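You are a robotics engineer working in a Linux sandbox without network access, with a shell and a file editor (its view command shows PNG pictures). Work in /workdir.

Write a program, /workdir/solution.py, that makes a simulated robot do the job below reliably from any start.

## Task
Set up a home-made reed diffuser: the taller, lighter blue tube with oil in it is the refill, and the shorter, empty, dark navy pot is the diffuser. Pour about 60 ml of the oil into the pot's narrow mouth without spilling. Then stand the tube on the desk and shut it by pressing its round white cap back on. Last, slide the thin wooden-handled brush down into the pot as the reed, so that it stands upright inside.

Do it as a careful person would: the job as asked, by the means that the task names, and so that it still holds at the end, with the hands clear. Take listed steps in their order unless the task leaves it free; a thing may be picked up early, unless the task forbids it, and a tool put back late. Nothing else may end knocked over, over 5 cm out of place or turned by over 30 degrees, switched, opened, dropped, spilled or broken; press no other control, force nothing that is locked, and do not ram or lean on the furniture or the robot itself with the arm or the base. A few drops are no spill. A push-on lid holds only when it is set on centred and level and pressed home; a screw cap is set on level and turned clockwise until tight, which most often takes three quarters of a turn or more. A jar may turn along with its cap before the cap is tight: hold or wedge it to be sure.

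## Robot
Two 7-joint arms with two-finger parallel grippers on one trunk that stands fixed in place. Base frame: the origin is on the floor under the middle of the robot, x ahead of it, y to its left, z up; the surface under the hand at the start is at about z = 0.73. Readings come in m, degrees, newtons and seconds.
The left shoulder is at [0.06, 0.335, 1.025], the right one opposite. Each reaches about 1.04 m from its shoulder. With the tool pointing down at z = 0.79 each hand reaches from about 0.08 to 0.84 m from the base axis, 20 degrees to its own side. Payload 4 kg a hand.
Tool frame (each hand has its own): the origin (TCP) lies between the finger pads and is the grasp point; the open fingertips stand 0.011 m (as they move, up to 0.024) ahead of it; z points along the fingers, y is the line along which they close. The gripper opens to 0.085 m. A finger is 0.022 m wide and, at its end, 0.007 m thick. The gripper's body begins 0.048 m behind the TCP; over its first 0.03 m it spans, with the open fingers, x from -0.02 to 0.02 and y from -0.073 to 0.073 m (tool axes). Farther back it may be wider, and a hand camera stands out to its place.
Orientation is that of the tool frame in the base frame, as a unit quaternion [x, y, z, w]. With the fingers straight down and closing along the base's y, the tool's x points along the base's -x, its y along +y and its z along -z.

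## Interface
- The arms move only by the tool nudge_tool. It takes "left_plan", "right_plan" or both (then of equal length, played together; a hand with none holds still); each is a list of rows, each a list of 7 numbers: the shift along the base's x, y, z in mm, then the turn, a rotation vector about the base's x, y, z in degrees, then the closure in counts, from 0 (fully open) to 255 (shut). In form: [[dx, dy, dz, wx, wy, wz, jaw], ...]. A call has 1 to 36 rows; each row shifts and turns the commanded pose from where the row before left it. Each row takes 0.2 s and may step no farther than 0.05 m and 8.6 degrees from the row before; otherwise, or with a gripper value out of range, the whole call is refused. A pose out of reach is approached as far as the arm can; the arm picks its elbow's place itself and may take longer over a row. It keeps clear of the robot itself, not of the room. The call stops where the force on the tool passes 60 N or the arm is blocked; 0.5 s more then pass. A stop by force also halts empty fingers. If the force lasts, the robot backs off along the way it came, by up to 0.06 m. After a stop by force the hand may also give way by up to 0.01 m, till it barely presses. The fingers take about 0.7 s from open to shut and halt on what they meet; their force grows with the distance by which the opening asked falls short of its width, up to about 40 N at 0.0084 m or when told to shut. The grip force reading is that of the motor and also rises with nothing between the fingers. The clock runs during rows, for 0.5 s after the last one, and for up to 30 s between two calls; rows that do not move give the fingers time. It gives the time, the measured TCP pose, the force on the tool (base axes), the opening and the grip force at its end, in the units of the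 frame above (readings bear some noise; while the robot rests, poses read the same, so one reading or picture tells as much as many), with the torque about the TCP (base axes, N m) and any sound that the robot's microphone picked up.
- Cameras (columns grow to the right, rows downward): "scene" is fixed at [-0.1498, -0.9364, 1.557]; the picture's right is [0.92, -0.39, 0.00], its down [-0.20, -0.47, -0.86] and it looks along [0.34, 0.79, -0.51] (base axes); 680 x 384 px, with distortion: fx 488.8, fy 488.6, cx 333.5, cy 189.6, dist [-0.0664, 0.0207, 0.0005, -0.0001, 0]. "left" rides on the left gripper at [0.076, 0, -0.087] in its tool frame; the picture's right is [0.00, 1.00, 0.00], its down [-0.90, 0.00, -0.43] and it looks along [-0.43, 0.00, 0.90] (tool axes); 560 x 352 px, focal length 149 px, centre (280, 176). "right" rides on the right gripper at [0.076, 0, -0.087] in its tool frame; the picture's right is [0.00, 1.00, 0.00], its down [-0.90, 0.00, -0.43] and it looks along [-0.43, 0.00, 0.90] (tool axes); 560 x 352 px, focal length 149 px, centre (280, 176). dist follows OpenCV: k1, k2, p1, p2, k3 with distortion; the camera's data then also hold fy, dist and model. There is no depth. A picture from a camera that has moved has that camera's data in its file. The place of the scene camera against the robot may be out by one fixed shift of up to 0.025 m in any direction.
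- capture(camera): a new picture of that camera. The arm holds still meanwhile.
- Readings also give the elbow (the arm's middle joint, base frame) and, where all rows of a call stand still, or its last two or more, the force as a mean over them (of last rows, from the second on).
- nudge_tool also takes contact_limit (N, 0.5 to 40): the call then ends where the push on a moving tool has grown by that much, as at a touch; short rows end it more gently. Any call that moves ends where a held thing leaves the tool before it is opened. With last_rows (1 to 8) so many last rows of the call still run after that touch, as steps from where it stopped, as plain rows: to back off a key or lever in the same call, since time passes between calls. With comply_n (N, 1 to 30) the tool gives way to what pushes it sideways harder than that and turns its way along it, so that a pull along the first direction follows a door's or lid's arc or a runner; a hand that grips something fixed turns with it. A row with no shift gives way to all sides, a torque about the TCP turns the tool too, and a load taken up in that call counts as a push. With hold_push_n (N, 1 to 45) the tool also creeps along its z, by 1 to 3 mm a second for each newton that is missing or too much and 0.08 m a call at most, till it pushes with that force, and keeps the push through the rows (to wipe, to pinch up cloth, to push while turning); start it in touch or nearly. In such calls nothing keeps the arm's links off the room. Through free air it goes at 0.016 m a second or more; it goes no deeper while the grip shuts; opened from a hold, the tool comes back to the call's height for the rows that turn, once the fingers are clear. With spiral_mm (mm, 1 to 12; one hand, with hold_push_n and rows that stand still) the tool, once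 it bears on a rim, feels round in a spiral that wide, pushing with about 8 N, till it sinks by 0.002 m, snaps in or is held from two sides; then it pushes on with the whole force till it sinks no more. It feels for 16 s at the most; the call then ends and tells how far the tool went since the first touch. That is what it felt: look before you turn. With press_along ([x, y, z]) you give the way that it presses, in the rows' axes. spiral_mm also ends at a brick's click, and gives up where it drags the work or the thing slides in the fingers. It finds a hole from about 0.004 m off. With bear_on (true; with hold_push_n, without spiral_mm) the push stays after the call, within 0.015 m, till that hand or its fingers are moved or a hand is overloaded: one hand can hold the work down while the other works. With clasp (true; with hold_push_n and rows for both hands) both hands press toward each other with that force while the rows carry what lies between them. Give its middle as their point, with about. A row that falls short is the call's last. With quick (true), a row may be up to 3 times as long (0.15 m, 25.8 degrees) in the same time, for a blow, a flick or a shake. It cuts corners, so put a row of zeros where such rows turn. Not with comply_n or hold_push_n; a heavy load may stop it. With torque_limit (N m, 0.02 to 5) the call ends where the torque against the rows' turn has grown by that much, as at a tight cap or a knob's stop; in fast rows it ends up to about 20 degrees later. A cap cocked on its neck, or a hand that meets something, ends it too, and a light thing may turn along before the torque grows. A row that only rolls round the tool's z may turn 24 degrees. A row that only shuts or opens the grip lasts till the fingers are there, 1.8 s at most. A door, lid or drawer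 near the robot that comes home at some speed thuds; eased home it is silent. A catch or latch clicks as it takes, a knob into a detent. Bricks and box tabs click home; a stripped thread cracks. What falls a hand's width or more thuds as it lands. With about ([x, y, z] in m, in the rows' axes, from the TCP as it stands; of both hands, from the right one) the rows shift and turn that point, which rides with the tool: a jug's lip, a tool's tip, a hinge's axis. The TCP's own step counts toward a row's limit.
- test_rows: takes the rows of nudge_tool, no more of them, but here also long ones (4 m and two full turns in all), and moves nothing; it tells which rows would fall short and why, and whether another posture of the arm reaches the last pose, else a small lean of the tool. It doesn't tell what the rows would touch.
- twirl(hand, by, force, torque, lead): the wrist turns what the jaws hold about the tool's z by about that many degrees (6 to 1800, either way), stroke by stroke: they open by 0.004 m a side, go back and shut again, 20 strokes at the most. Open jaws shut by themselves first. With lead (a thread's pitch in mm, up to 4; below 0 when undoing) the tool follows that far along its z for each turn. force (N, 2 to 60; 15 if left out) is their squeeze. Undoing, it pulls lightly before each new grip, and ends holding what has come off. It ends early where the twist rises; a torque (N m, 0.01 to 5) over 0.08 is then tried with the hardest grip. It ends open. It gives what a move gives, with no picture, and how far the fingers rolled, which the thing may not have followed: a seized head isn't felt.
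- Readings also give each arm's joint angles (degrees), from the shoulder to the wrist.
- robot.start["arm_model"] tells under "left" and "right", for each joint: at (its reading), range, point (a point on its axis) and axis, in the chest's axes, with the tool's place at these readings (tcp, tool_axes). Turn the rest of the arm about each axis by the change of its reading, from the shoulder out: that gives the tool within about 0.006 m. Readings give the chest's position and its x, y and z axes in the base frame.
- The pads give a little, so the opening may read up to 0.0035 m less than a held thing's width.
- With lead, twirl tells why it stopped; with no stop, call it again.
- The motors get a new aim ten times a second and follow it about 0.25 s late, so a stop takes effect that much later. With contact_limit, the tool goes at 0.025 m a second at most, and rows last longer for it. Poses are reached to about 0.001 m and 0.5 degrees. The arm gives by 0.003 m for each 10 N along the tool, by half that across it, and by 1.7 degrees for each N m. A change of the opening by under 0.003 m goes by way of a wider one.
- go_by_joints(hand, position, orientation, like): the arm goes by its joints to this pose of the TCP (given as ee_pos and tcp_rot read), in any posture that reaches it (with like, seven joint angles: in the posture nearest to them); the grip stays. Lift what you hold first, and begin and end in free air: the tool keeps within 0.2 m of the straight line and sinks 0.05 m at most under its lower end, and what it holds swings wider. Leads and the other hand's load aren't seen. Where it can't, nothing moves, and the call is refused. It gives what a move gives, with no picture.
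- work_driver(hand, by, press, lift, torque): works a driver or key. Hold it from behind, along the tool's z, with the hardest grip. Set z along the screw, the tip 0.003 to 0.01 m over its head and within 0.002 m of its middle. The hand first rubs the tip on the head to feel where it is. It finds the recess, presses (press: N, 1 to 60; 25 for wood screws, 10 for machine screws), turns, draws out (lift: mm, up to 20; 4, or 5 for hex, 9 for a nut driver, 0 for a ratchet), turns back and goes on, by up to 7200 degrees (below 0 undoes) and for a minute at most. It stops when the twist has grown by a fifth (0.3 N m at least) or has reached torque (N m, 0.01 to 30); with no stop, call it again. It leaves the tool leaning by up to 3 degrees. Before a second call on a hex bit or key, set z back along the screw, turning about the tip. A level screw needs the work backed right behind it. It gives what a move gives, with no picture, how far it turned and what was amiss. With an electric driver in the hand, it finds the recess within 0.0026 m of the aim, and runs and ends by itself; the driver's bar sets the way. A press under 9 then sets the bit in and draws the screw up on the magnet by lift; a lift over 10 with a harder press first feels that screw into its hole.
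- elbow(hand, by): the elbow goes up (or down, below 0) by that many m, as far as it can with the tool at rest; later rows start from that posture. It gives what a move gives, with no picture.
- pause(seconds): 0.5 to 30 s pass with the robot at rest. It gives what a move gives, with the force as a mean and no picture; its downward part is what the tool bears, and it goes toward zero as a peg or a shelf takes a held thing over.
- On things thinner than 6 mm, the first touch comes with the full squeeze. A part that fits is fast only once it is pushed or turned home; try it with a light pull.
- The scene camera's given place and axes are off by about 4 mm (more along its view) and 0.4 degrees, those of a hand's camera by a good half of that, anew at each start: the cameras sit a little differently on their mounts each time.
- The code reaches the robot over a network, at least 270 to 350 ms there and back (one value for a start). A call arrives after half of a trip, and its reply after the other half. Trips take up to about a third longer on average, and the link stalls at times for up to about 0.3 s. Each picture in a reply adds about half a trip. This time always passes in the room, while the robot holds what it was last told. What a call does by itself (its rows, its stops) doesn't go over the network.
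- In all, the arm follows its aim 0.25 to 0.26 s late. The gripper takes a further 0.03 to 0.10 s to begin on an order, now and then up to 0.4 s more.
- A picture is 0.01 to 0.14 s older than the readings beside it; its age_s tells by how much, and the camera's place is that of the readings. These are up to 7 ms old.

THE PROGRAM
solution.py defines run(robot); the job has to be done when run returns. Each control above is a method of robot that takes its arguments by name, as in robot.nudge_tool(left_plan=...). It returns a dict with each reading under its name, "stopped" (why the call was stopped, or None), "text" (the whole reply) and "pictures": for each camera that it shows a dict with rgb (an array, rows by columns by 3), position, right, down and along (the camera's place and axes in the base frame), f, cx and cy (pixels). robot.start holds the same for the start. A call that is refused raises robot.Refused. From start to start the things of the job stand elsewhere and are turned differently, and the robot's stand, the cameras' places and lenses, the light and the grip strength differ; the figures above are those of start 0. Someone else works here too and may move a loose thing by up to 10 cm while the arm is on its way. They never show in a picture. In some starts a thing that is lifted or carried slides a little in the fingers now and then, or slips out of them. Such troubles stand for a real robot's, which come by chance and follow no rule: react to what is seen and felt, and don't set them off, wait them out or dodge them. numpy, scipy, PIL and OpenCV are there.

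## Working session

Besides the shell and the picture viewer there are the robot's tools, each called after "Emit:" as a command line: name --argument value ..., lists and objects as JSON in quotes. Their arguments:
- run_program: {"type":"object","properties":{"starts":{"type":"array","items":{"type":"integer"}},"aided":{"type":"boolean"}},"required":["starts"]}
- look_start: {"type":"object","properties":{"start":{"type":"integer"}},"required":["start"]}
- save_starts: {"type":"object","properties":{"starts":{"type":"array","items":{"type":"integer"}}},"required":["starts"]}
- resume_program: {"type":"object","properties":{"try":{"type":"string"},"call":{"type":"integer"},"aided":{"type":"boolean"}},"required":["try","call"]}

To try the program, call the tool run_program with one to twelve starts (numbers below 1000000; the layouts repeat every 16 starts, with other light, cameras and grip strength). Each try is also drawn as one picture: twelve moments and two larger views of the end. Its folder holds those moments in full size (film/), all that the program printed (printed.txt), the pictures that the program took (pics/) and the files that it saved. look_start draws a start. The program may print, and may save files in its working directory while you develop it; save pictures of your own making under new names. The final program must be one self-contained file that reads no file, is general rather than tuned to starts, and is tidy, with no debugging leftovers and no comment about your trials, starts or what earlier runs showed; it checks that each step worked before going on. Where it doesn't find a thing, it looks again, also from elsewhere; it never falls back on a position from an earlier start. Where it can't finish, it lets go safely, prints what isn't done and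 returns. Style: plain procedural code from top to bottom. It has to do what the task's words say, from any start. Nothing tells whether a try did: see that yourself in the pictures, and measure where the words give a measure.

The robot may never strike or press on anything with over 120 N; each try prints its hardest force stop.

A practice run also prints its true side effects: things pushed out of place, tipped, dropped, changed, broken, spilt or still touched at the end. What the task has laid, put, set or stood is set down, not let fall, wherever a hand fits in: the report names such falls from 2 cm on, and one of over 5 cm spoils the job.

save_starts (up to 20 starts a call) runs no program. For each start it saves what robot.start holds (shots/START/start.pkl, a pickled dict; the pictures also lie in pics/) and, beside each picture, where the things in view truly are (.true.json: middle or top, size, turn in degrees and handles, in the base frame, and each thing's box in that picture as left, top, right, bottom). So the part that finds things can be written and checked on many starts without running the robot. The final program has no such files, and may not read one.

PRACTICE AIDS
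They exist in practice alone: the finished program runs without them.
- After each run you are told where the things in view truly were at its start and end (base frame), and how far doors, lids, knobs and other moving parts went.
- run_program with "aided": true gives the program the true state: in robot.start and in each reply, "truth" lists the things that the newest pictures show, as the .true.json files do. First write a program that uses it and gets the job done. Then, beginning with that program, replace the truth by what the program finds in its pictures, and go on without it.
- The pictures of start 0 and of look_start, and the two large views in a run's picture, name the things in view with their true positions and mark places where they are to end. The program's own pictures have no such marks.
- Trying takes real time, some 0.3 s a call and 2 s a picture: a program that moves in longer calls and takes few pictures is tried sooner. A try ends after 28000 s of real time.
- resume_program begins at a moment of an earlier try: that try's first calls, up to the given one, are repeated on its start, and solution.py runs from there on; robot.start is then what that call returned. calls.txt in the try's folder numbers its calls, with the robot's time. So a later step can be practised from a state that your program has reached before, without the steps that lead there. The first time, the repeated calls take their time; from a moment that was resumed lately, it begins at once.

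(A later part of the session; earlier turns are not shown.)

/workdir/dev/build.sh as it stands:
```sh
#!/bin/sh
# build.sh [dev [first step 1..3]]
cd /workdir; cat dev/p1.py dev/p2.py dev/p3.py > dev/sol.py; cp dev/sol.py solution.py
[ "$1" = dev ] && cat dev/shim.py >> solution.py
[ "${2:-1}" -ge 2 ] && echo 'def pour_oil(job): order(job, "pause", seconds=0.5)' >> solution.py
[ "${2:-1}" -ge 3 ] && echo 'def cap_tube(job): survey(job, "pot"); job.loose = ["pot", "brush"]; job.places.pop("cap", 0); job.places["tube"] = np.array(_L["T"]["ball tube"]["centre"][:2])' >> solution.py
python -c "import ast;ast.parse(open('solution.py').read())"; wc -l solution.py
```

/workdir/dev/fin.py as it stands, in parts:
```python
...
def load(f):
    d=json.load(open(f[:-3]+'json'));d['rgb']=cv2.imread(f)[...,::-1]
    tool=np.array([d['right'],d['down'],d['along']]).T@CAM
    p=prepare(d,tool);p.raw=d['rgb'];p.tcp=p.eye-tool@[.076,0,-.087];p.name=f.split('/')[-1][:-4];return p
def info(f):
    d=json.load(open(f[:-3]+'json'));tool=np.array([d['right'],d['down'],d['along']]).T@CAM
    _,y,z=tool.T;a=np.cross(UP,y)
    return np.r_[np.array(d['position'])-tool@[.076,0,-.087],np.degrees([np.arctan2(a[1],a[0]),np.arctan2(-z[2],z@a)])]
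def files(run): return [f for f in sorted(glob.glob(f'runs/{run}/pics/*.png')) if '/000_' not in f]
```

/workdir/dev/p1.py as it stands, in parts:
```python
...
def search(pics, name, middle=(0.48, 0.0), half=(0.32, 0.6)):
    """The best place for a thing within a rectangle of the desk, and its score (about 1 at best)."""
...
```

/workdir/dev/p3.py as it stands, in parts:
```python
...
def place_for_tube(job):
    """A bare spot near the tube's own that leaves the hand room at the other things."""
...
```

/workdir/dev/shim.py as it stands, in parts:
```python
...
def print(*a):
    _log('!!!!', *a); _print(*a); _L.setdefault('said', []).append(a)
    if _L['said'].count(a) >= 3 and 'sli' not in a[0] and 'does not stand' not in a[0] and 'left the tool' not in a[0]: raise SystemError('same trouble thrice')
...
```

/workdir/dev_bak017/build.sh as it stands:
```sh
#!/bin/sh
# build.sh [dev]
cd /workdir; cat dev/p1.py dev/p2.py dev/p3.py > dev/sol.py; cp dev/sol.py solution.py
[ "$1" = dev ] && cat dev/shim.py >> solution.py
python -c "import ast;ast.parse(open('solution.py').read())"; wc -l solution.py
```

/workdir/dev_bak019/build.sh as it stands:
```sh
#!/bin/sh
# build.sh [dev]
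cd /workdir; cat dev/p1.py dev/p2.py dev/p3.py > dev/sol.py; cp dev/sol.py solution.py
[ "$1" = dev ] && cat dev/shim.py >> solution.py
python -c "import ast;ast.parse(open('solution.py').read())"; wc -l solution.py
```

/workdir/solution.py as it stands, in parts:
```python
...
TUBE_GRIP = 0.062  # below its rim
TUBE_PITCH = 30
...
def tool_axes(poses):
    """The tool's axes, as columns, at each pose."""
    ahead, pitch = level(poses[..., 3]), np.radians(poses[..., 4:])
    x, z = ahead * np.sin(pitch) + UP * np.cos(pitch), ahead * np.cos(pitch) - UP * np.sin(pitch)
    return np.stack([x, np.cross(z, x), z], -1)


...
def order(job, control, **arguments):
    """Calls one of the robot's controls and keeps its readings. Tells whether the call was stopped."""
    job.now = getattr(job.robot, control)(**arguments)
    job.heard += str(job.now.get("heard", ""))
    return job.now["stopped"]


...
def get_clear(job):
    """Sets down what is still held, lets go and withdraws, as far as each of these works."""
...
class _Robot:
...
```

```bash
cd /workdir && cat dev/p3.py
```

```text
# ---------------------------------------------------------------- taking hold and letting go

def approach(grasp):
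    """The poses that lead to a grasp: high up, above all things, just short of it, and the grasp."""
    short = shifted(grasp, -0.055 * tool_axes(grasp)[:, 2])
    return [np.r_[above(short, HIGH), grasp[3], max(grasp[4], 60)], at_height(short, CLEAR), short, grasp]


def take(job, name, point):
    """Shuts the fingers on a thing whose outline has its origin at point, and notes how it lies in them."""
    set_jaw(job, 0)
    here = pose_now(job)
    offset = (point - here[:3]) @ tool_now(job)
    job.load = SimpleNamespace(name=name, rests=[(point, here[3])], first=(offset, here[4]), offset=offset,
                               pitch=here[4])
    if not holding(job):
        raise Trouble(f"the fingers missed the {name}")


def holding(job):
    least, most = WIDTHS[job.load.name]
    return least < reading(job, "grip_width") < most


def load_axes(job):
    """The held thing's own ahead, left and up, in the tool frame."""
    return tool_axes(np.array([0, 0, 0, 0, job.load.pitch])).T


def load_place(job):
    return reading(job, "ee_pos") + tool_now(job) @ job.load.offset


def measure_load(job, pic):
    """Measures how the held thing lies in the fingers now, as it may slide. Tells whether it was made out.

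    The load's offset is where its outline is in the tool frame; its pitch is that of the tool at which it
    is level as it was on the desk.
    """
    load = job.load
    fit = {"tube": fit_held_tube, "cap": fit_held_cap, "brush": fit_held_brush}[load.name]
    values, support = fit(pic, load_place(job), pic.tool @ load_axes(job))
    if support < (0.7 if load.name == "cap" else 0.6):
        return False
    load.offset = load.offset + load_axes(job) @ values[:3]
    load.pitch -= values[3]
    return True


def check_load(job):
    """Makes sure that the thing is still held well. Returns the picture."""
    load = job.load
    if not holding(job):
        raise Trouble(f"the {load.name} is not in the fingers")
    pic = look(job)
    made_out = measure_load(job, pic)
    slip = np.linalg.norm(load.offset - load.first[0]), abs(load.pitch - load.first[1])
    if not made_out or np.any(np.greater(slip, PLAY[load.name])):
        raise Trouble(f"the {load.name} has slipped in the fingers")
    return pic


def lower_load(job, place, heading):
    """Brings the held thing over a place and lowers it gently onto the desk; a drooping brush is pressed flat."""
    load, here = job.load, pose_now(job)
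    rest, force = pose_for(place, heading, load.pitch, load.offset), 8 if load.name == "brush" else 3
    lift = TURNING if here[4] < load.pitch - 45 else LIFT[load.name]
    over = shifted(rest, (lift if np.linalg.norm((place - load_place(job))[:2]) > 0.01 else 0.006) * UP)
    over[2] = max(over[2], here[2] + 0.004)
    move(job, at_height(here, over[2] - DESK), speed=0.06)
    move(job, over, speed=0.08)
    touched = over[2] > rest[2] + 0.015 and feel(job, shifted(rest, 0.012 * UP), 0.025, force)
    touched = touched or feel(job, shifted(rest, -0.015 * UP), 0.008, force)
    measure_load(job, look(job))
    if not touched or load_place(job)[2] > place[2] + 0.004:
        raise Trouble(f"the {load.name} did not get down to the desk")


def rest_below(job):
    """The resting place straight below the held thing, and the hand's heading."""
    return np.r_[load_place(job)[:2], job.load.rests[0][0][2]], pose_now(job)[3]


def put_down(job):
    """Sets the held thing down at the first of its resting places that it gets to, or else straight below.

    A tube that has slid down to the desk is stood right there.
    """
    load = job.load
    if load.name == "tube" and load_place(job)[2] < rest_below(job)[0][2] + 0.004:
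        load.rests.insert(0, rest_below(job))
    for rest in load.rests:
        try:
            lower_load(job, *rest)
            return
        except Trouble:
            if not holding(job):
                raise
    lower_load(job, *rest_below(job))


def let_go(job):
    name, job.load = job.load.name, None
    set_jaw(job, OPENING[name])


def withdraw(job):
    """Draws the empty hand back, as far as the arm can, and up."""
    high, _, short, here = approach(pose_now(job))
    if here[2] < DESK + CLEAR - 0.01:
        glide(job, [short], 0.05, 25)
    here = pose_now(job)
    glide(job, [at_height(here, max(here[2] - DESK, CLEAR)), np.r_[here[:2], high[2:]]], 0.12, 25)
    set_jaw(job, OPEN)


# ---------------------------------------------------------------- pouring

def tilt_for(kept):
    """The tilt at which the tube can keep just so many ml."""
    tilts, bore = np.arange(0, 90, 0.1), BORE["tube"]
    across = span(bore, bore / 100)
    depths = HEIGHT["tube"] - FLOOR - np.outer(np.tan(np.radians(tilts)), bore - across)
    volumes = np.maximum(depths, 0) @ (2 * np.sqrt(np.abs(bore ** 2 - across ** 2))) * bore / 100 * 1e6
    return np.interp(-kept, -volumes, tilts)


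def pouring_pose(mouth, heading, tilt, load, back=0.004):
    """The pose that holds the tilted tube with its lip low over the pot, so far back from the mouth's middle."""
    angle, ahead = np.radians(tilt), level(heading)
    height = max(0.009 + 0.022 / max(np.tan(angle), 0.7), CARRY + HEIGHT["tube"] * np.cos(angle) - HEIGHT["pot"])
    rim = mouth + height * UP - back * ahead - RADIUS["tube"] * (np.cos(angle) * ahead - np.sin(angle) * UP)
    return pose_for(rim, heading, load.pitch + tilt, load.offset)


def carrying_pose(place, heading, load):
    return pose_for(above(place, CARRY + HEIGHT["tube"]), heading, load.pitch, load.offset)


def beside(pot, heading):
    """Where the tube is tilted and righted."""
    return above(pot, 0) - 0.1 * level(heading)


def tube_grasp(place, heading):
    return pose_for(above(place, HEIGHT["tube"] - TUBE_GRIP), heading, TUBE_PITCH)


def place_for_tube(job):
    """A bare spot near the tube's own that leaves the hand room at the other things."""
    tube = above(job.places["tube"], 0)
    spots = tube + np.vstack([np.zeros(3), 0.02 * spokes(16), 0.034 * spokes(16)])
    costs = np.linalg.norm(spots - tube, axis=1) ** 2 * np.where(bare_share(job, spots) < 1, 1000, 0.05)
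    for name in job.places.keys() & {"pot", "cap"}:
        costs += np.maximum(0.115 - np.linalg.norm(spots[:, :2] - job.places[name], axis=1), 0) ** 2
    if "brush" in job.places:
        grasp, balls = brush_grasp(job.places["brush"], 100), hand_balls(OPENING["brush"])
        centres = grasp[:3] + balls[:, :3] @ tool_axes(grasp).T
        rooms = [(distances(centres, [(x, y, RADIUS["cap"], 0.15)]) - balls[:, 3]).min() for x, y, _ in spots]
        costs += 2 * np.maximum(0.05 - np.array(rooms), 0) ** 2
    return spots[costs.argmin()]


def ways_to_pour(job, spot):
    """The ways to take the tube from the side, pour from it and stand it on the spot."""
    pot, axis = job.places["pot"], tool_axes(np.array([0, 0, 0, 0, TUBE_PITCH]))[2]
    load = SimpleNamespace(offset=TUBE_GRIP * axis, pitch=TUBE_PITCH)
    loaded = np.vstack([hand_balls(0.05), [(*((TUBE_GRIP - depth) * axis), RADIUS["tube"])
                                           for depth in np.linspace(0, HEIGHT["tube"] - 0.02, 5)]])
    for heading in span(135, 15):
        reach, leave = approach(tube_grasp(job.places["tube"], heading)), approach(tube_grasp(spot, heading))
        cost = sum(crowding(job, path, hand_balls(OPEN), {"tube"}) for path in (reach, leave))
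        for toward in heading + span(90, 22.5):
            carry = [carrying_pose(place, turn, load) for place, turn
                     in ((job.places["tube"], heading), (beside(pot, toward), toward), (spot, heading))]
            tip = [carry[1], *(pouring_pose(above(pot, HEIGHT["pot"]), toward, tilt, load) for tilt in (38, 78))]
            yield SimpleNamespace(
                path=[*reach, *tip, *carry[1:], *leave[:1:-1]], heading=heading, toward=toward,
                cost=cost + crowding(job, carry, loaded, {"tube"}) + crowding(job, tip, loaded, {"tube", "pot"})
                + 4 * (1 - bare_share(job, np.linspace(spot, beside(pot, toward), 5)).mean()))


def carry_tube(job, place, heading):
    """Carries the tube upright in short legs; after each, sees that it is still held and the pot has stayed."""
    start, end = np.r_[load_place(job)[:2], pose_now(job)[3]], np.r_[place[:2], heading]
    end[2] = start[2] + (heading - start[2] + 180) % 360 - 180
    for station in np.linspace(start, end, int(np.linalg.norm((end - start)[:2]) / 0.08) + 2)[1:]:
        creep(job, carrying_pose(station, station[2], job.load))
        pic = check_load(job)
        mouth = project(pic, above(job.places["pot"], HEIGHT["pot"] - 0.01) + 0.6 * RADIUS["pot"] * spokes(12))
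        lip = project(pic, load_place(job) + RADIUS["tube"] * level_axes(pic)[:, 0])
        in_view = np.all((mouth > 0) & (mouth < [2 * pic.centre[0], lip[1]]))
        if in_view and pixels(pic.dark, mouth).mean() < 0.4:
            raise Trouble("the pot is not where it was")


def oil_in_tube(job, pic):
    return measure_oil(pic, "tube", load_place(job), pic.tool @ load_axes(job))


def tilt_now(job):
    return pose_now(job)[4] - job.load.pitch


def tilt_tube(job, mouth, heading, tilt, seconds, **lip):
    """Tilts the tube about its lip, which stays over the pot."""
    tilts = np.linspace(tilt_now(job), tilt, 6)
    move(job, *(pouring_pose(mouth, heading, tilt, job.load, **lip) for tilt in tilts[1:]),
         speed=0.025, turning=max(np.ptp(tilts) / seconds, 0.8))


def tip_out(job, heading):
    """Tilts the tube by stages until it can hold only what it is to keep, and rights it again.

    Returns how many ml have gone over by now, by the tilt and by the levels in the pot and in the tube.
    """
    mouth, dry = above(job.places["pot"], HEIGHT["pot"]), tilt_for(job.oil) - 8
    try:
        move(job, pouring_pose(mouth, heading, dry - 8, job.load, back=0.052), speed=0.04, turning=10)
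        mouth = measure_top(check_load(job), "pot", mouth)
        move(job, pouring_pose(mouth, heading, dry, job.load), speed=0.03, turning=8)
        check_load(job)
        for tilt in tilt_for(job.oil + np.array([1 / 3, 2 / 3, 0.9, 1, 1, 1]) * (job.keep - job.oil)):
            if tilt_now(job) < tilt - 0.5:
                tilt_tube(job, mouth, heading, tilt, 5)
                mouth = measure_top(check_load(job), "pot", mouth)
        order(job, "pause", seconds=3)
        tilt_tube(job, mouth, heading, dry + 12, 2.5, back=0.016)
        order(job, "pause", seconds=2)
        pic = look(job)
    finally:
        if tilt_now(job) > dry + 2:
            tilt_tube(job, mouth, heading, dry, 2, back=0.012)
        move(job, carrying_pose(beside(mouth, heading), heading, job.load), speed=0.04, turning=12)
    in_pot = measure_oil(pic, "pot", measure_top(pic, "pot", mouth), level_axes(pic))
    in_tube = oil_in_tube(job, check_load(job))
    if in_pot is None and in_tube is None:
        raise Trouble("the oil could not be made out")
    amounts = [job.oil - job.keep - CLING, in_pot, None if in_tube is None else job.oil - in_tube]
    return np.median([amount for amount in amounts if amount is not None])


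def pour_oil(job):
    survey(job, "tube", "pot")
    if job.oil is None:
        job.spot = place_for_tube(job)
    way = set_out(job, list(ways_to_pour(job, job.spot)))
    move(job, way.path[1])
    look_again(job, "tube")
    rim = above(job.places["tube"], HEIGHT["tube"])
    for stage in (2, 3):
        creep(job, approach(tube_grasp(rim, way.heading))[stage])
        rim = measure_top(look(job), "tube", rim)
    take(job, "tube", rim)
    pic = check_load(job)
    job.load.rests.insert(0, (np.r_[job.spot[:2], load_place(job)[2]], way.heading))
    if job.oil is None:
        job.oil = oil_in_tube(job, pic)
        if job.oil is None:
            raise Trouble("the oil could not be made out")
        job.keep = job.oil - DOSE - CLING
    move(job, shifted(pose_now(job), CARRY * UP), speed=0.04)
    check_load(job)
    for _ in range(3):
        if job.poured < DOSE - 4:
            carry_tube(job, beside(job.places["pot"], way.toward), way.toward)
            job.poured = tip_out(job, way.toward)
            job.keep = max(job.keep - (DOSE - job.poured), job.oil - DOSE - 12)
    if job.poured < DOSE - 8:
        raise Trouble("too little oil has come out")
    carry_tube(job, job.spot, way.heading)
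    put_down(job)
    let_go(job)


# ---------------------------------------------------------------- capping

def cap_grasp(cap, heading, pitch, height=0.012):
    return pose_for(above(cap, height), heading, pitch, (0, 0, 0.013))


def camera_over(place, heading, height=CLEAR):
    """The pose, fingers down, from which the camera looks straight down on a place."""
    return pose_for(above(place, height), heading, 90, (0.076, 0, 0))


def ways_to_cap(job):
    """The ways to take the cap from above and set it on the tube."""
    tube = job.places["tube"]
    for heading, pitch in grid(np.arange(-180, 180, 15), [90, 75, 60]):
        reach = approach(cap_grasp(job.places["cap"], heading, pitch))
        press = approach(shifted(cap_grasp(tube, heading, pitch), (HEIGHT["tube"] - CAP_SEAT) * UP))
        yield SimpleNamespace(
            path=[*reach, reach[1], camera_over(tube, heading), *press[2:]], heading=heading, pitch=pitch,
            cost=crowding(job, reach, hand_balls(OPENING["cap"]), {"cap"}) + (90 - pitch) / 10
            + crowding(job, press, hand_balls(OPENING["cap"]), {"cap", "tube"}))


def ways_to_turn(job):
    """The ways to rock the hand to and fro over the cap."""
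    cap = job.places["cap"]
    for heading in np.arange(-180, 180, 15):
        path = [*approach(cap_grasp(cap, heading, 90)), *(cap_grasp(cap, heading, pitch) for pitch in (40, 85, 130))]
        yield SimpleNamespace(path=path, heading=heading, pitch=90,
                              cost=crowding(job, path, hand_balls(OPENING["cap"]), {"cap"}))


def reach_cap(job, way):
    """Brings the open fingers round the cap. Returns the middle of its upper face."""
    set_jaw(job, OPENING["cap"])
    move(job, way.path[1])
    job.views.append(look_again(job, "cap"))
    top = above(job.places["cap"], HEIGHT["cap"])
    creep(job, *approach(cap_grasp(top, way.heading, way.pitch))[2:])
    return top


def turn_cap_over(job):
    """Turns the cap over by two quarter turns, standing it on its edge in between."""
    way = set_out(job, list(ways_to_turn(job)))
    place = reach_cap(job, way)
    for start, end in ((0.015, RADIUS["cap"]), (RADIUS["cap"], 0.015)):
        creep(job, cap_grasp(place, way.heading, 85, start), cap_grasp(place, way.heading, 40, start))
        set_jaw(job, 0)
        try:
            move(job, *(cap_grasp(place, way.heading, pitch, 0.04) for pitch in (40, 85, 130)), speed=0.04)
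            feel(job, cap_grasp(place, way.heading, 130, end - 0.004), 0.008)
        finally:
            set_jaw(job, OPENING["cap"])
        place = place - 0.008 * level(way.heading)
    creep(job, cap_grasp(place, way.heading, 90, 0.04))


def seat_cap(job, rim, heading):
    """Lowers the cap, centred and level, until it sinks over the rim; if it lands on the rim, tries next to it."""
    load = job.load
    for shift in [np.zeros(3), np.zeros(3), *(0.0018 * spokes(6))]:
        move(job, pose_for(rim + shift + (HEIGHT["cap"] + 0.014) * UP, heading, load.pitch, load.offset), speed=0.05)
        check_load(job)
        on_rim = pose_for(rim + shift + HEIGHT["cap"] * UP, heading, load.pitch, load.offset)
        for height, gain in ((0.009, 1), (0.006, 1 / 2), (0.003, 1 / 3)):
            move(job, shifted(pose_now(job), shortfall(job, on_rim) * [gain, gain, 1] + height * UP), speed=0.02)
        below = shifted(pose_now(job), (shortfall(job, on_rim)[2] - CAP_SEAT - 0.006) * UP)
        if (feel(job, below, 0.004) and shortfall(job, on_rim)[2] > CAP_SEAT / 2) or "snap" in job.heard:
            return
        move(job, shifted(pose_now(job), 0.012 * UP), speed=0.02)
    raise Trouble("the cap does not go onto the tube")


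def press_cap(job, rim, heading):
    """Presses on the middle of the seated cap with the shut fingertips."""
    top = pose_for(rim + (HEIGHT["cap"] - CAP_SEAT) * UP, heading, 90, (0, 0, 0.024))
    move(job, shifted(pose_now(job), 0.025 * UP), shifted(top, 0.014 * UP), speed=0.04)
    set_jaw(job, 0)
    if not feel(job, shifted(top, -0.01 * UP), 0.006):
        raise Trouble("the cap is not on the tube")
    order(job, "nudge_tool", **{f"{job.hand}_plan": [[0] * 6 + [job.jaw[job.hand]]] * 12}, hold_push_n=30)
    move(job, shifted(top, 0.025 * UP), speed=0.03)


def tug_cap(job, cap, grasp):
    """Takes the cap again and lifts it a little: it is fast if the tube's weight hangs on it."""
    set_jaw(job, OPENING["cap"])
    creep(job, shifted(grasp, 0.025 * UP), grasp)
    set_jaw(job, 0)
    job.load = cap
    move(job, shifted(grasp, 0.005 * UP), speed=0.01)
    order(job, "pause", seconds=3)
    if reading(job, "mean force")[2] > -0.7:
        raise Trouble("the cap does not hold")
    feel(job, shifted(grasp, -0.005 * UP), 0.006)
    let_go(job)


def cap_tube(job):
    survey(job, "cap", "tube")
    way = set_out(job, list(ways_to_cap(job)))
    top = reach_cap(job, way)
    if not any(shows_print(pic, top) for pic in job.views):
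        withdraw(job)
        turn_cap_over(job)
        raise Trouble("the cap lay upside down and had to be turned over")
    grasp = pose_now(job)
    take(job, "cap", top)
    move(job, shifted(grasp, 0.03 * UP), speed=0.04)
    check_load(job)
    move(job, *approach(grasp)[2:0:-1])
    move(job, camera_over(job.places["tube"], way.heading))
    rim = measure_top(check_load(job), "tube", above(job.places["tube"], HEIGHT["tube"]))
    job.heard = ""
    seat_cap(job, rim, way.heading)
    cap, grasp = job.load, pose_now(job)
    let_go(job)
    press_cap(job, rim, way.heading)
    if "snap" not in job.heard:
        tug_cap(job, cap, grasp)
    job.loose = ["pot", "brush"]
    del job.places["cap"]


# ---------------------------------------------------------------- the reed

def brush_grasp(brush, pitch, station=BRUSH_GRIP, turn=0):
    """A grasp so far from the brush's middle; unless it is turned round, with the camera over the bristles."""
    return pose_for(above(brush, BRUSH_AXIS) + station * level(brush[2]), brush[2] + turn, pitch, (0, 0, 0.021))


def reed_pose(tip, heading, lean, load):
    """The pose that holds the brush with the tip of its handle at a point, leaning toward the hand."""
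    axis = np.cos(np.radians(lean)) * UP - np.sin(np.radians(lean)) * level(heading)
    return pose_for(tip + BRUSH_HALF * axis, heading, load.pitch - 90 - lean, load.offset)


def ways_to_reed(job):
    """The ways to take the brush from above, turn it upright and lower it into the pot."""
    brush, pot = job.places["brush"], job.places["pot"]
    for pitch in (85, 90, 95, 100, 105, 110):
        reach = approach(brush_grasp(brush, pitch))
        load = SimpleNamespace(offset=(above(brush, BRUSH_AXIS) - reach[-1][:3]) @ tool_axes(reach[-1]), pitch=pitch)
        cost = crowding(job, reach, hand_balls(OPENING["brush"]), {"brush"}) + abs(pitch - 100) / 15
        for heading in span(135, 15):
            leave = approach(reed_pose(above(pot, FLOOR), heading, REED_LEAN, load))
            lower = [at_height(leave[-1], TURNING), *leave[::-1]]
            beneath = np.linspace(above(brush, 0), above(pot, 0) - 0.15 * level(heading), 6)
            yield SimpleNamespace(
                path=[*reach, reach[1], camera_over(pot, heading), *lower], heading=heading, grip=(pitch,),
                cost=cost + crowding(job, lower, hand_balls(OPEN), {"brush", "pot"})
                + 3 * (1 - bare_share(job, beneath[1:]).mean()))


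def ways_to_free(job):
    """The ways to take the brush anywhere along its length and lay it back where it lay at first."""
    for grip in grid([45, 60, 75, 90, 105], span(0.075, 0.025), [0, 180]):
        reach, leave = (approach(brush_grasp(place, *grip)) for place in (job.places["brush"], job.brush_home))
        cost = sum(crowding(job, path, hand_balls(OPENING["brush"]), {"brush"}) for path in (reach, leave))
        yield SimpleNamespace(path=[*reach, reach[0], *leave], grip=grip,
                              cost=cost + abs(grip[0] - 90) / 20 + 60 * abs(grip[1] - 0.01))


def take_brush(job, way):
    """Feels for the desk with a finger on either side of the brush, and takes it."""
    set_jaw(job, OPENING["brush"])
    move(job, way.path[1])
    look_again(job, "brush")
    creep(job, approach(brush_grasp(job.places["brush"], *way.grip))[2])
    look_again(job, "brush")
    grasp = brush_grasp(job.places["brush"], *way.grip)
    creep(job, shifted(grasp, 0.012 * UP))
    if not feel(job, shifted(grasp, -0.01 * UP), speed=0.006):
        raise Trouble("the fingers did not meet the desk beside the brush")
    grasp[2] = pose_now(job)[2] + 0.002
    move(job, grasp, speed=0.01)
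    take(job, "brush", above(job.places["brush"], BRUSH_AXIS))


def free_brush(job):
    """Lays a brush that has fallen too near other things back where there is room to take it properly."""
    way = set_out(job, list(ways_to_free(job)))
    take_brush(job, way)
    job.load.rests = [(above(job.brush_home, BRUSH_AXIS), way.path[-1][3])]
    get_clear(job)


def check_handle(job):
    """Makes sure that the brush is held well and does not droop, which would shorten its handle in the picture."""
    pic = check_load(job)
    droop = np.radians(max(5, 105 - job.load.pitch)) * (BRUSH_HALF + BRUSH_GRIP)
    tips = grid([-BRUSH_HALF], span(0.012, 0.002), [-droop])
    if sample(pic, pic.wood, load_place(job) + tips @ (pic.tool @ load_axes(job)).T).max() < 0.5:
        raise Trouble("the brush droops in the fingers")


def check_entry(pic, mouth, heading):
    """Makes sure that the held handle shows in the pot's mouth and is hidden by its near wall."""
    opening = mouth + np.vstack([0.006 * spokes(6), 0.014 * spokes(12)])
    wall = mouth - RADIUS["pot"] * level(heading) - np.linspace(0.01, 0.03, 5)[:, None] * UP
    if sample(pic, pic.wood, opening).mean() < 0.1 or sample(pic, pic.blue, wall).mean() < 0.4:
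        raise Trouble("the brush has missed the pot")


def lower_reed(job, mouth, heading):
    """Turns the brush upright, slides it into the pot, and stands it on the floor, leaning toward the rim."""
    load, entry = job.load, mouth + 0.02 * UP - 0.006 * level(heading)
    move(job, at_height(pose_now(job), TURNING - 0.05), at_height(reed_pose(entry, heading, 0, load), TURNING))
    check_load(job)
    creep(job, reed_pose(entry, heading, 0, load))
    check_handle(job)
    creep(job, reed_pose(entry - 0.06 * UP, heading, 0, load))
    foot = above(mouth, FLOOR) - 0.008 * level(heading)
    inside = [reed_pose(above(entry, FLOOR + 0.025), heading, 0, load),
              reed_pose(foot + 0.012 * UP, heading, REED_LEAN, load)]
    if not (glide(job, inside, 0.02, 12, contact_limit=1) or feel(job, shifted(inside[1], -0.024 * UP), 0.006, 1)):
        raise Trouble("the brush did not meet the pot's floor")
    check_entry(look(job), mouth, heading)


def insert_brush(job):
    survey(job, "brush", "pot")
    if job.brush_home is None:
        job.brush_home = job.places["brush"]
    elif min(way.cost for way in ways_to_reed(job)) > 15:
        free_brush(job)
        survey(job, "brush", "pot")
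    way = set_out(job, list(ways_to_reed(job)))
    take_brush(job, way)
    grasp = pose_now(job)
    move(job, shifted(grasp, 0.03 * UP), speed=0.04)
    check_handle(job)
    move(job, *approach(grasp)[2:0:-1])
    move(job, camera_over(job.places["pot"], way.heading))
    mouth = measure_top(check_load(job), "pot", above(job.places["pot"], HEIGHT["pot"]))
    lower_reed(job, mouth, way.heading)
    let_go(job)


def stand_reed(job):
    attempt(job, insert_brush, "bringing the brush to the pot")
    get_clear(job)
    survey(job, "pot")
    if not reed_stands(job.views, job.places["pot"]):
        raise Trouble("the brush does not stand in the pot")


# ---------------------------------------------------------------- the job

def attempt(job, action, title):
    """Carries out the action and tells whether it worked."""
    try:
        action(job)
    except (Trouble, job.robot.Refused) as trouble:
        print(f"While {title}: {trouble}.")
        return False
    return True


def get_clear(job):
    """Sets down what is still held, lets go and withdraws, as far as each of these works."""
    if job.load and holding(job):
        measure_load(job, look(job))
        attempt(job, put_down, "getting clear")
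    if job.load:
        attempt(job, let_go, "getting clear")
    attempt(job, withdraw, "getting clear")


def run(robot):
    job = SimpleNamespace(robot=robot, now=robot.start, arms=robot.start["arm_model"], hand="right", heard="",
                          jaw={"left": 0, "right": 0}, loose=["tube", "pot", "cap", "brush"], places={},
                          views=[], clutter=None, load=None, spot=None, oil=None, keep=None, poured=0,
                          brush_home=None)
    steps = [(pour_oil, "pouring the oil and standing the tube on the desk"), (cap_tube, "capping the tube"),
             (stand_reed, "standing the brush in the pot")]
    for index, (step, title) in enumerate(steps):
        for _ in range(ATTEMPTS):
            done = attempt(job, step, title)
            get_clear(job)
            if done:
                break
        else:
            print("Not done:", "; ".join(title for _, title in steps[index:]))
            return
```

```bash
cd /workdir && cat dev/shim.py && ls && ls -d tries/* runs/* 2>/dev/null | tail -20; sed -n 40,60p $(ls -d */028_start64)/calls.txt | cut -c1-250
```

```text
# ======== development logging only
import pickle as _pk, time as _tm
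np.set_printoptions(precision=1, suppress=True, linewidth=200)
_L = dict(n=0, T={}, calls=0, fits=[], log=open('log.txt', 'w'))
_print = print
def _log(*a): _print(*a, file=_L['log'], flush=True)
def print(*a):
    _log('!!!!', *a); _print(*a); _L.setdefault('said', []).append(a)
    if _L['said'].count(a) >= 3 and 'sli' not in a[0] and 'does not stand' not in a[0] and 'left the tool' not in a[0]: raise SystemError('same trouble thrice')
class _Robot:
    def __init__(s, r): s.r = r; s.start = r.start; s.Refused = r.Refused
    def __getattr__(s, k):
        def call(**a):
            r = getattr(s.r, k)(**a); _L['calls'] += 1
            if k == 'capture':
                _L['raw'] = r['pictures']; _L['T'] = {t['name']: t for t in r.get('truth') or [] if 'centre' in t}
            elif k == 'test_rows': _log('   test_rows', r['text'][:300])
            else:
                j = _L['job']; old = j.now; j.now = r; p = pose_now(j); h = j.hand; j.now = old
                _log('  c%d t%.0f %s %s' % (_L['calls'], r['time_s'], k[:5], h[0]), np.r_[p[:3]*1000, p[3:]], 'w%.1f' % (r[h+'_grip_width']*1000), 'F', r.get(h+'_mean force', r[h+'_wrist_force']),
                     'q', [round(v) for v in r[h+'_joint angles']], r.get('heard') or '', ('STOP ' + r['stopped'][:90]) if r['stopped'] else '')
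            return r
        return call
def _wrap(name, after):
    f = globals()[name]
    def g(*a, **k):
        if a and hasattr(a[0], 'robot'): _L['job'] = a[0]
        t = _tm.process_time(); r = f(*a, **k); after(r, _tm.process_time() - t, *a); return r
    globals()[name] = g
_N = {'tube': 'ball tube', 'pot': 'brush pot', 'cap': 'ball tube cap', 'brush': 'dusting brush'}
def _true(n):
    t = _L['T'].get(_N[n]); return '' if not t else 'TRUE %s tilt %s' % (t['centre'], t.get('tilt'))
def _look(r, t, job):
    _L['n'] += 1; r.n = _L['n']; r.tcp = reading(job, 'ee_pos')
    _pk.dump(dict(pictures=_L['raw'], truth=list(_L['T'].values()), now={k: v for k, v in job.now.items() if k != 'pictures'}, hand=job.hand), open('s%d.pkl' % r.n, 'wb'))
    _log('  pic', r.n)
    for n in ('pot', 'tube'):
        if _L['T'].get(_N[n], {}).get('tilt', 0) > 0 and not (job.load and job.load.name == n): _log('  TILTED', n, _true(n))
def _fit(r, t, pic, outline, origin, axes, leeway, *a):
    _L['fits'].append((pic.n, outline, origin, axes, leeway, r)); _pk.dump(_L['fits'], open('fits.pkl', 'wb'))
    _log('     fit%d pic%d' % (len(_L['fits']) - 1, pic.n), r[0]*[1000, 1000, 1000, 1], 'sup %.2f cpu %.1f' % (r[1], t))
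_wrap('order', lambda *a: None); _wrap('look', _look); _wrap('fit_outline', _fit)
_wrap('search', lambda r, t, pics, n, *a: _log('     search', n, r[0][:2]*1000, r[0][2:], '%.2f' % r[1], _true(n)))
_wrap('measure_top', lambda r, t, pic, n, *a: _log('     top', n, r*1000, _true(n)))
_wrap('measure_oil', lambda r, t, pic, n, *a: _log('     OIL', n, r))
_wrap('measure_load', lambda ok, t, j, r: _log('     load' if ok else '     NOFIT', j.load.name, j.load.offset*1000, 'pitch %.1f slid %.1f tilt %.1f' % (j.load.pitch, np.linalg.norm(j.load.offset - j.load.first[0])*1000, pose_now(j)[4] - j.load.pitch), 'at', (r.tcp + r.tool @ j.load.offset)*1000, _true(j.load.name)))
_wrap('fit_held_brush', lambda r, t, *a: _log('     ferrule %.1f sup %.2f' % (r[0][0]*1000, r[1])))
_wrap('ranked', lambda r, t, *a: [_log('  WAY %.2f (room %.2f)' % (c, w.cost), h, q, {k: np.round(v, 3).tolist() for k, v in vars(w).items() if k not in ('path', 'cost')}, 'cpu %.1f' % t) for c, h, q, w in r[:2]])
_wrap('reed_scores', lambda r, t, *a: _log('     reed %.2f' % r.max(), r.argmax()))
_wrap('tip_out', lambda r, t, *a: _log('     OIL est %.1f' % r))
_run = run
def run(robot): _run(_Robot(robot))
dev
dev_bak017
dev_bak019
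dev_bak022
dev_bak025
pics
runs
shots
solution.py
start0
runs/027_start47
runs/027_start48
runs/027_start49
runs/027_start50
runs/027_start51
runs/027_start52
runs/027_start53
runs/028_start54
runs/028_start55
runs/028_start56
runs/028_start57
runs/028_start58
runs/028_start59
runs/028_start60
runs/028_start61
runs/028_start62
runs/028_start63
runs/028_start64
runs/028_start65
runs/029_start64
40 125.0 s nudge_tool
41 125.4 s capture
42 129.1 s nudge_tool
43 129.4 s capture
44 134.5 s pause
45 138.2 s nudge_tool
46 141.1 s pause
47 141.5 s capture
48 145.0 s nudge_tool
49 149.0 s nudge_tool
50 149.7 s capture
51 156.0 s nudge_tool
52 156.3 s capture
53 158.4 s nudge_tool
54 159.8 s nudge_tool
55 160.1 s capture
56 161.9 s nudge_tool
57 163.0 s nudge_tool
58 164.8 s nudge_tool
59 166.1 s nudge_tool
60 167.2 s nudge_tool
```

```bash
cd /workdir && cat dev/chk.py dev/fin.py dev/sm.sh dev/lg.sh
```

```text
import sys; sys.path.insert(0,'dev')
from fin import *
T=[]
for d in sorted(glob.glob(f'runs/{sys.argv[1]}_start*')):
    run=d[5:];F=files(run);I=np.array([info(f) for f in F])
    V=[load(f) for f in F[:4]];pot=search(V,'pot')[0]
    # last picture of the pour: hand pitched over the pot
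    lip=I[:,:2]+.06*level(I[:,3])[:,:2]
    k=[i for i in range(len(F)) if .82<I[i,2]<.88 and I[i,4]>70 and np.linalg.norm(lip[i]-pot)<.04]
    p=load(F[k[-1]]);g=above(pot,.11)
    for dx in (0,.008,-.008):
        try: top=measure_top(p,'pot',g+[0,dx,0]);break
        except Trouble: pass
    ml=measure_oil(p,'pot',top,level_axes(p))
    calls=open(d+'/calls.txt').read()
    print(run,p.name,'pot ml',ml and round(ml,1),'pauses',calls.count('pause'))
    ax=level_axes(p);pts=top+arc(BORE['pot'],70)[0][::6]@ax.T-(HEIGHT['pot']-FLOOR-(ml or 0)/1e6/np.pi/BORE['pot']**2)*UP
    T.append(tile(p,project(p,pts),f'{run} {ml or 0:.0f} ml',size=300,half=35))
sheet(T)
import sys,glob,json; sys.path.insert(0,'dev')
from ov import *
CAM=np.array([[0,1,0],[-.9026,0,-.4305],[-.4305,0,.9026]])
def load(f):
    d=json.load(open(f[:-3]+'json'));d['rgb']=cv2.imread(f)[...,::-1]
    tool=np.array([d['right'],d['down'],d['along']]).T@CAM
    p=prepare(d,tool);p.raw=d['rgb'];p.tcp=p.eye-tool@[.076,0,-.087];p.name=f.split('/')[-1][:-4];return p
def info(f):
    d=json.load(open(f[:-3]+'json'));tool=np.array([d['right'],d['down'],d['along']]).T@CAM
    _,y,z=tool.T;a=np.cross(UP,y)
    return np.r_[np.array(d['position'])-tool@[.076,0,-.087],np.degrees([np.arctan2(a[1],a[0]),np.arctan2(-z[2],z@a)])]
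def files(run): return [f for f in sorted(glob.glob(f'runs/{run}/pics/*.png')) if '/000_' not in f]
#!/bin/sh
# sm.sh RUN : one line per try
cd /workdir; for d in runs/$1_start*; do echo "$(basename $d): $(grep -E 'OIL' $d/log.txt | awk '{printf "%s %.0f, ", $2, $3}') snap $(grep -c snap $d/log.txt) tilted $(grep -c TILTED $d/log.txt) nofit $(grep -c NOFIT $d/log.txt) reed $(grep ' reed ' $d/log.txt | awk '{printf "%s ", $2}') ways $(grep WAY $d/log.txt | awk 'NR%2==1{printf "%s ", $2}')"; done
#!/bin/sh
# lg.sh run [from-pattern] [n]
grep -A${3:-2000} -m1 -- "${2:-.}" /workdir/runs/$1/log.txt | grep -v " pic [0-9]*$" | sed 's/ q \[[^]]*\]//; s/ cpu [0-9.]*//; s/  */ /g; s/stopped in //; s/(.* hand): the force.*//' | cut -c1-150
```

```bash
cd /workdir && cat > /tmp/a.py <<'E'
import sys; sys.path.insert(0,'dev')
from fin import *
np.set_printoptions(precision=1,suppress=True)
F=files('028_start64')
for f in F[:24]: print(f.split('/')[-1], info(f)*[1000,1000,1000,1,1])
V=[load(f) for f in F[:4]]
job=SimpleNamespace(views=V,places={n:search(V,n)[0] for n in ('tube','pot','cap','brush')})
print(job.places); print(place_for_tube(job)*1000)
for n,v in job.places.items(): print(n, v.tolist())
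E
python /tmp/a.py; cat runs/028_start64/printed.txt | head
```

```text
003_right.png [ 360.1 -171.3 1099.7    0.1   90.2]
006_left.png [ 359.3  170.1 1099.8   -0.3   90.2]
008_left.png [ 539.2  300.5 1099.3    0.1   90.3]
011_right.png [ 540.1 -301.  1099.6   -0.3   90. ]
019_left.png [392.  -61.5 923.1  -0.1  29.9]
022_left.png [388.2 -66.7 831.2  -0.1  30. ]
024_left.png [437.4 -66.5 801.2  -0.1  30. ]
027_left.png [437.7 -66.  800.9  -0.1  30. ]
029_left.png [438.4 -67.7 848.7  -0.1  30. ]
032_left.png [411.5  -3.2 847.6  17.8  30. ]
035_left.png [385.8  60.6 849.2  36.2  29.8]
038_left.png [358.9 122.5 846.5  53.9  29.8]
041_left.png [332.7 189.9 847.8  71.8  29.9]
044_left.png [307.4 252.9 847.9  89.9  30.2]
047_left.png [307.1 250.3 854.   89.8  56.7]
049_left.png [302.2 290.6 851.   90.   64.5]
052_left.png [301.6 284.  853.1  90.   89. ]
055_left.png [302.1 282.5 858.5  89.9  97.2]
058_left.png [302.4 281.2 860.9  89.8 101.3]
060_left.png [303.9 284.  862.2  90.4 102.2]
065_left.png [301.6 274.2 845.9  89.8  77.3]
069_left.png [302.8 252.1 847.1  89.8  30.4]
072_left.png [333.9 192.9 846.4  71.9  31.5]
075_left.png [333.6 192.7 847.1  71.9  31.6]
{'tube': array([ 0.4, -0.1]), 'pot': array([0.3, 0.4]), 'cap': array([ 0.4, -0.2]), 'brush': array([ 0.4, -0.2, 90. ])}
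[465. -39. 730.]
tube [0.4410000000000002, -0.0629999999999995]
pot [0.3065000000000001, 0.35550000000000087]
cap [0.35150000000000015, -0.15249999999999958]
brush [0.4020000000000002, -0.22499999999999964, 90.0]
While pouring the oil and standing the tube on the desk: the arm fell short of its aim.
While getting clear: the arm fell short of its aim.
While getting clear: the arm fell short of its aim.
While pouring the oil and standing the tube on the desk: the tube could not be found.
While pouring the oil and standing the tube on the desk: the tube could not be found.
While pouring the oil and standing the tube on the desk: the tube could not be found.
While pouring the oil and standing the tube on the desk: the tube could not be found.
While pouring the oil and standing the tube on the desk: the tube could not be found.
While pouring the oil and standing the tube on the desk: the tube could not be found.
While pouring the oil and standing the tube on the desk: the tube could not be found.
```

```bash
cd /workdir && dev/build.sh dev && cat >> solution.py <<'E'
def run(robot):
    robot = _Robot(robot)
    job = SimpleNamespace(robot=robot, now=robot.start, hand="left", heard="", jaw={"left": 255, "right": 0}, places={}, load=None)
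    order(job, "pause", seconds=0.5)
    axis = tool_axes(np.array([0, 0, 0, 0, TUBE_PITCH]))[2]
    off = TUBE_GRIP * axis
    job.load = SimpleNamespace(name="tube", rests=[(np.array([.465,-.039,.865]), 0), (np.array([.441,-.063,.865]), 0)], first=(off, 30), offset=off, pitch=30)
    get_clear(job)
E
```

```text
1284 solution.py
```

Emit:
resume_program --try "028_start64" --call 51 --aided true

```text
start 64: the program ran to its end; ended at 192 s after 18 calls; force stops 0; side effects: none; picture: runs/030_start64/film.png
truly, at the start (base frame, m): ball tube middle [0.44, -0.068, 0.797], turned 120.0 degrees; brush pot middle [0.303, 0.355, 0.785], turned -98.0 degrees; dusting brush middle [0.4, -0.222, 0.734], turned -180.0 degrees; brush pot top [0.303, 0.355, 0.736], turned -98.0 degrees; ball tube cap middle [0.35, -0.15, 0.741], turned 180.0 degrees; table tennis ball middle [0.585, -0.18, 0.754], turned 179.0 degrees; table tennis ball middle [0.57, -0.115, 0.754], turned -15.0 degrees; table tennis ball middle [0.598, -0.07, 0.754], turned -112.0 degrees; ball tray middle [0.61, -0.13, 0.746], turned 180.0 degrees; cracked ball middle [0.646, -0.197, 0.751], turned -83.0 degrees; table tennis ball middle [0.64, -0.125, 0.754], turned 82.0 degrees; usb stick middle [0.586, -0.325, 0.734], turned -110.0 degrees; table tennis ball middle [0.65, -0.065, 0.754], turned 151.0 degrees; mug middle [0.57, 0.3, 0.777], turned -140.0 degrees; sponge middle [0.545, 0.13, 0.746]
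truly, at the end (base frame, m): ball tube middle [0.335, 0.193, 0.797], turned -164.0 degrees; brush pot middle [0.303, 0.355, 0.785], turned -98.0 degrees; dusting brush middle [0.4, -0.222, 0.734], turned -180.0 degrees; brush pot top [0.303, 0.355, 0.736], turned -98.0 degrees; sponge middle [0.545, 0.13, 0.746]
```

```bash
cd /workdir && cat runs/030_start64/log.txt | cut -c1-200
```

```text
  c1 t157 pause l [334.3 192.6 847.1  72.   31.5] w47.8 F [0.11, 0.03, -1.36] q [-76, -84, -97, 108, -27, 68, -86]  
  pic 1
     fit0 pic1 [ 2.1  0.8  1.2 -1.7] sup 0.96 cpu 0.4
     fit1 pic1 [ -2.1   1.3 -13.6  13.2] sup 0.41 cpu 0.4
     load tube [ 55.7  -0.8 -29.8] pitch 31.7 slid 2.5 tilt -0.1 at [335.2 196.2 910.2] TRUE [0.335, 0.195, 0.843] tilt 0
  c3 t160 nudge l [334.2 191.3 852.   72.   31.5] w47.8 F [-0.1, 0.7, -0.3] q [-76, -84, -97, 108, -26, 68, -86]  
  c4 t161 nudge l [334.2 191.3 852.   72.   31.5] w47.8 F [0.5, -0.5, -1.9] q [-76, -84, -97, 108, -26, 68, -86]  
  c5 t162 nudge l [334.2 191.2 851.9  72.   31.5] w47.8 F [0.1, 0.5, -1.1] q [-76, -84, -97, 108, -26, 68, -86]  
  c6 t164 nudge l [335.2 191.  854.3  72.   31.5] w47.8 F [-0.3, 0.8, -1.1] q [-76, -83, -97, 107, -26, 69, -86]  
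  c7 t165 nudge l [335.2 190.9 854.2  72.   31.5] w47.8 F [0.8, 0.5, -1.4] q [-76, -83, -97, 107, -26, 69, -86]  
  c8 t166 nudge l [335.2 190.9 854.2  72.   31.5] w47.8 F [0.5, -0.1, -2.4] q [-76, -83, -97, 107, -26, 69, -86]  
  c9 t168 nudge l [335.3 189.8 856.3  72.   31.5] w47.8 F [0.8, 0.1, -1.3] q [-76, -83, -96, 107, -26, 69, -86]  
  c10 t169 nudge l [335.6 191.2 858.7  72.1  31.5] w47.8 F [-1.3, 0.0, -1.8] q [-76, -84, -95, 107, -27, 69, -85]  
  c11 t170 nudge l [335.  190.2 857.6  72.   31.5] w47.8 F [0.7, -0.4, -1.3] q [-76, -84, -95, 107, -27, 69, -85]  
  c12 t176 nudge l [336.2 189.6 822.   72.   31.5] w47.8 F [0.2, 0.4, -0.8] q [-76, -87, -98, 107, -30, 68, -86]  
  c13 t180 nudge l [334.8 190.5 802.   72.   31.5] w47.8 F [-0.4, 0.4, 0.2] q [-76, -88, -102, 106, -31, 66, -89]  STOP stopped in row 15 (left hand): the force on the tool changed by as much as was a
  pic 2
     fit2 pic2 [ 0.3 -0.1 -0.2  0.2] sup 0.99 cpu 0.4
     fit3 pic2 [ -9.2  -3.  -17.1 -12.1] sup 0.44 cpu 0.4
     load tube [ 55.8  -0.7 -29.5] pitch 31.4 slid 2.7 tilt 0.1 at [335.9 194.4 864.9] TRUE [0.336, 0.193, 0.798] tilt 0
  c15 t183 nudge l [334.8 190.4 802.   72.   31.5] w85.3 F [0.13, 0.16, 0.12] q [-76, -88, -102, 106, -31, 66, -89]  
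  c16 t187 nudge l [319.9 145.7 830.6  72.   31.5] w85.3 F [0.2, 0.2, -0.6] q [-88, -62, -135, 100, 6, 67, -129]  
  c17 t190 nudge l [ 318.9  145.9 1101.5   72.    59.9] w85.3 F [0.3, -0.6, 0.0] q [-91, -16, -135, 90, 16, 92, -117]  
  c18 t192 nudge l [ 319.   145.7 1101.1   72.    59.8] w85.3 F [0.04, -0.12, -0.1] q [-92, -16, -135, 90, 16, 92, -117]  
```

View /workdir/runs/030_start64/film.png

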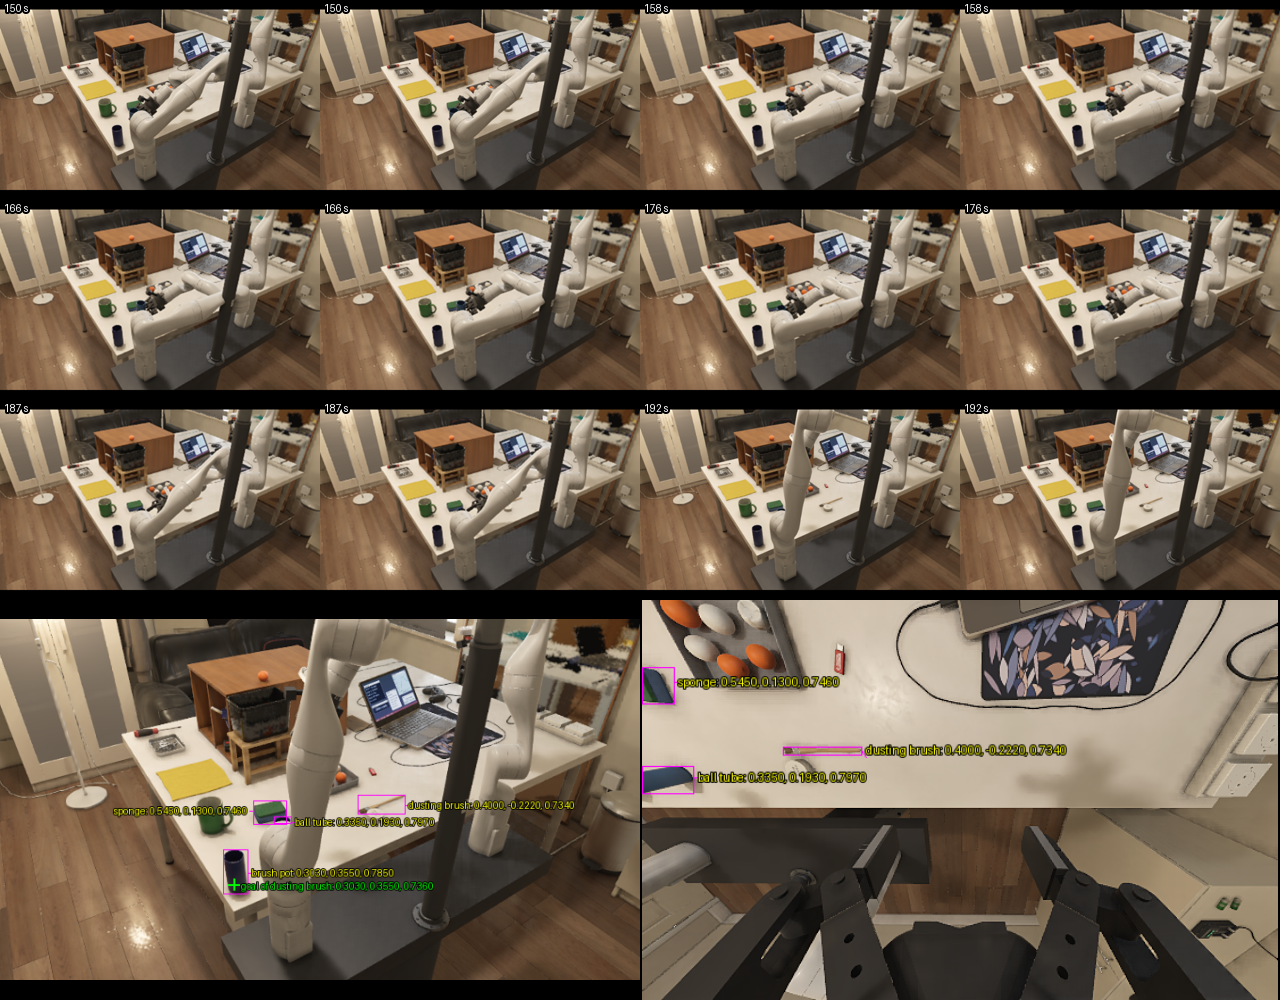

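```bash
cd /workdir && dev/build.sh && awk 'length>120' solution.py | wc -l && cp solution.py dev/final_v2.py && grep -n -i -E "truth|open\(|pickle|_L\[" solution.py; python -m pyflakes solution.py 2>&1 | head
```

```text
1230 solution.py
0
python3.13: No module named pyflakes
```

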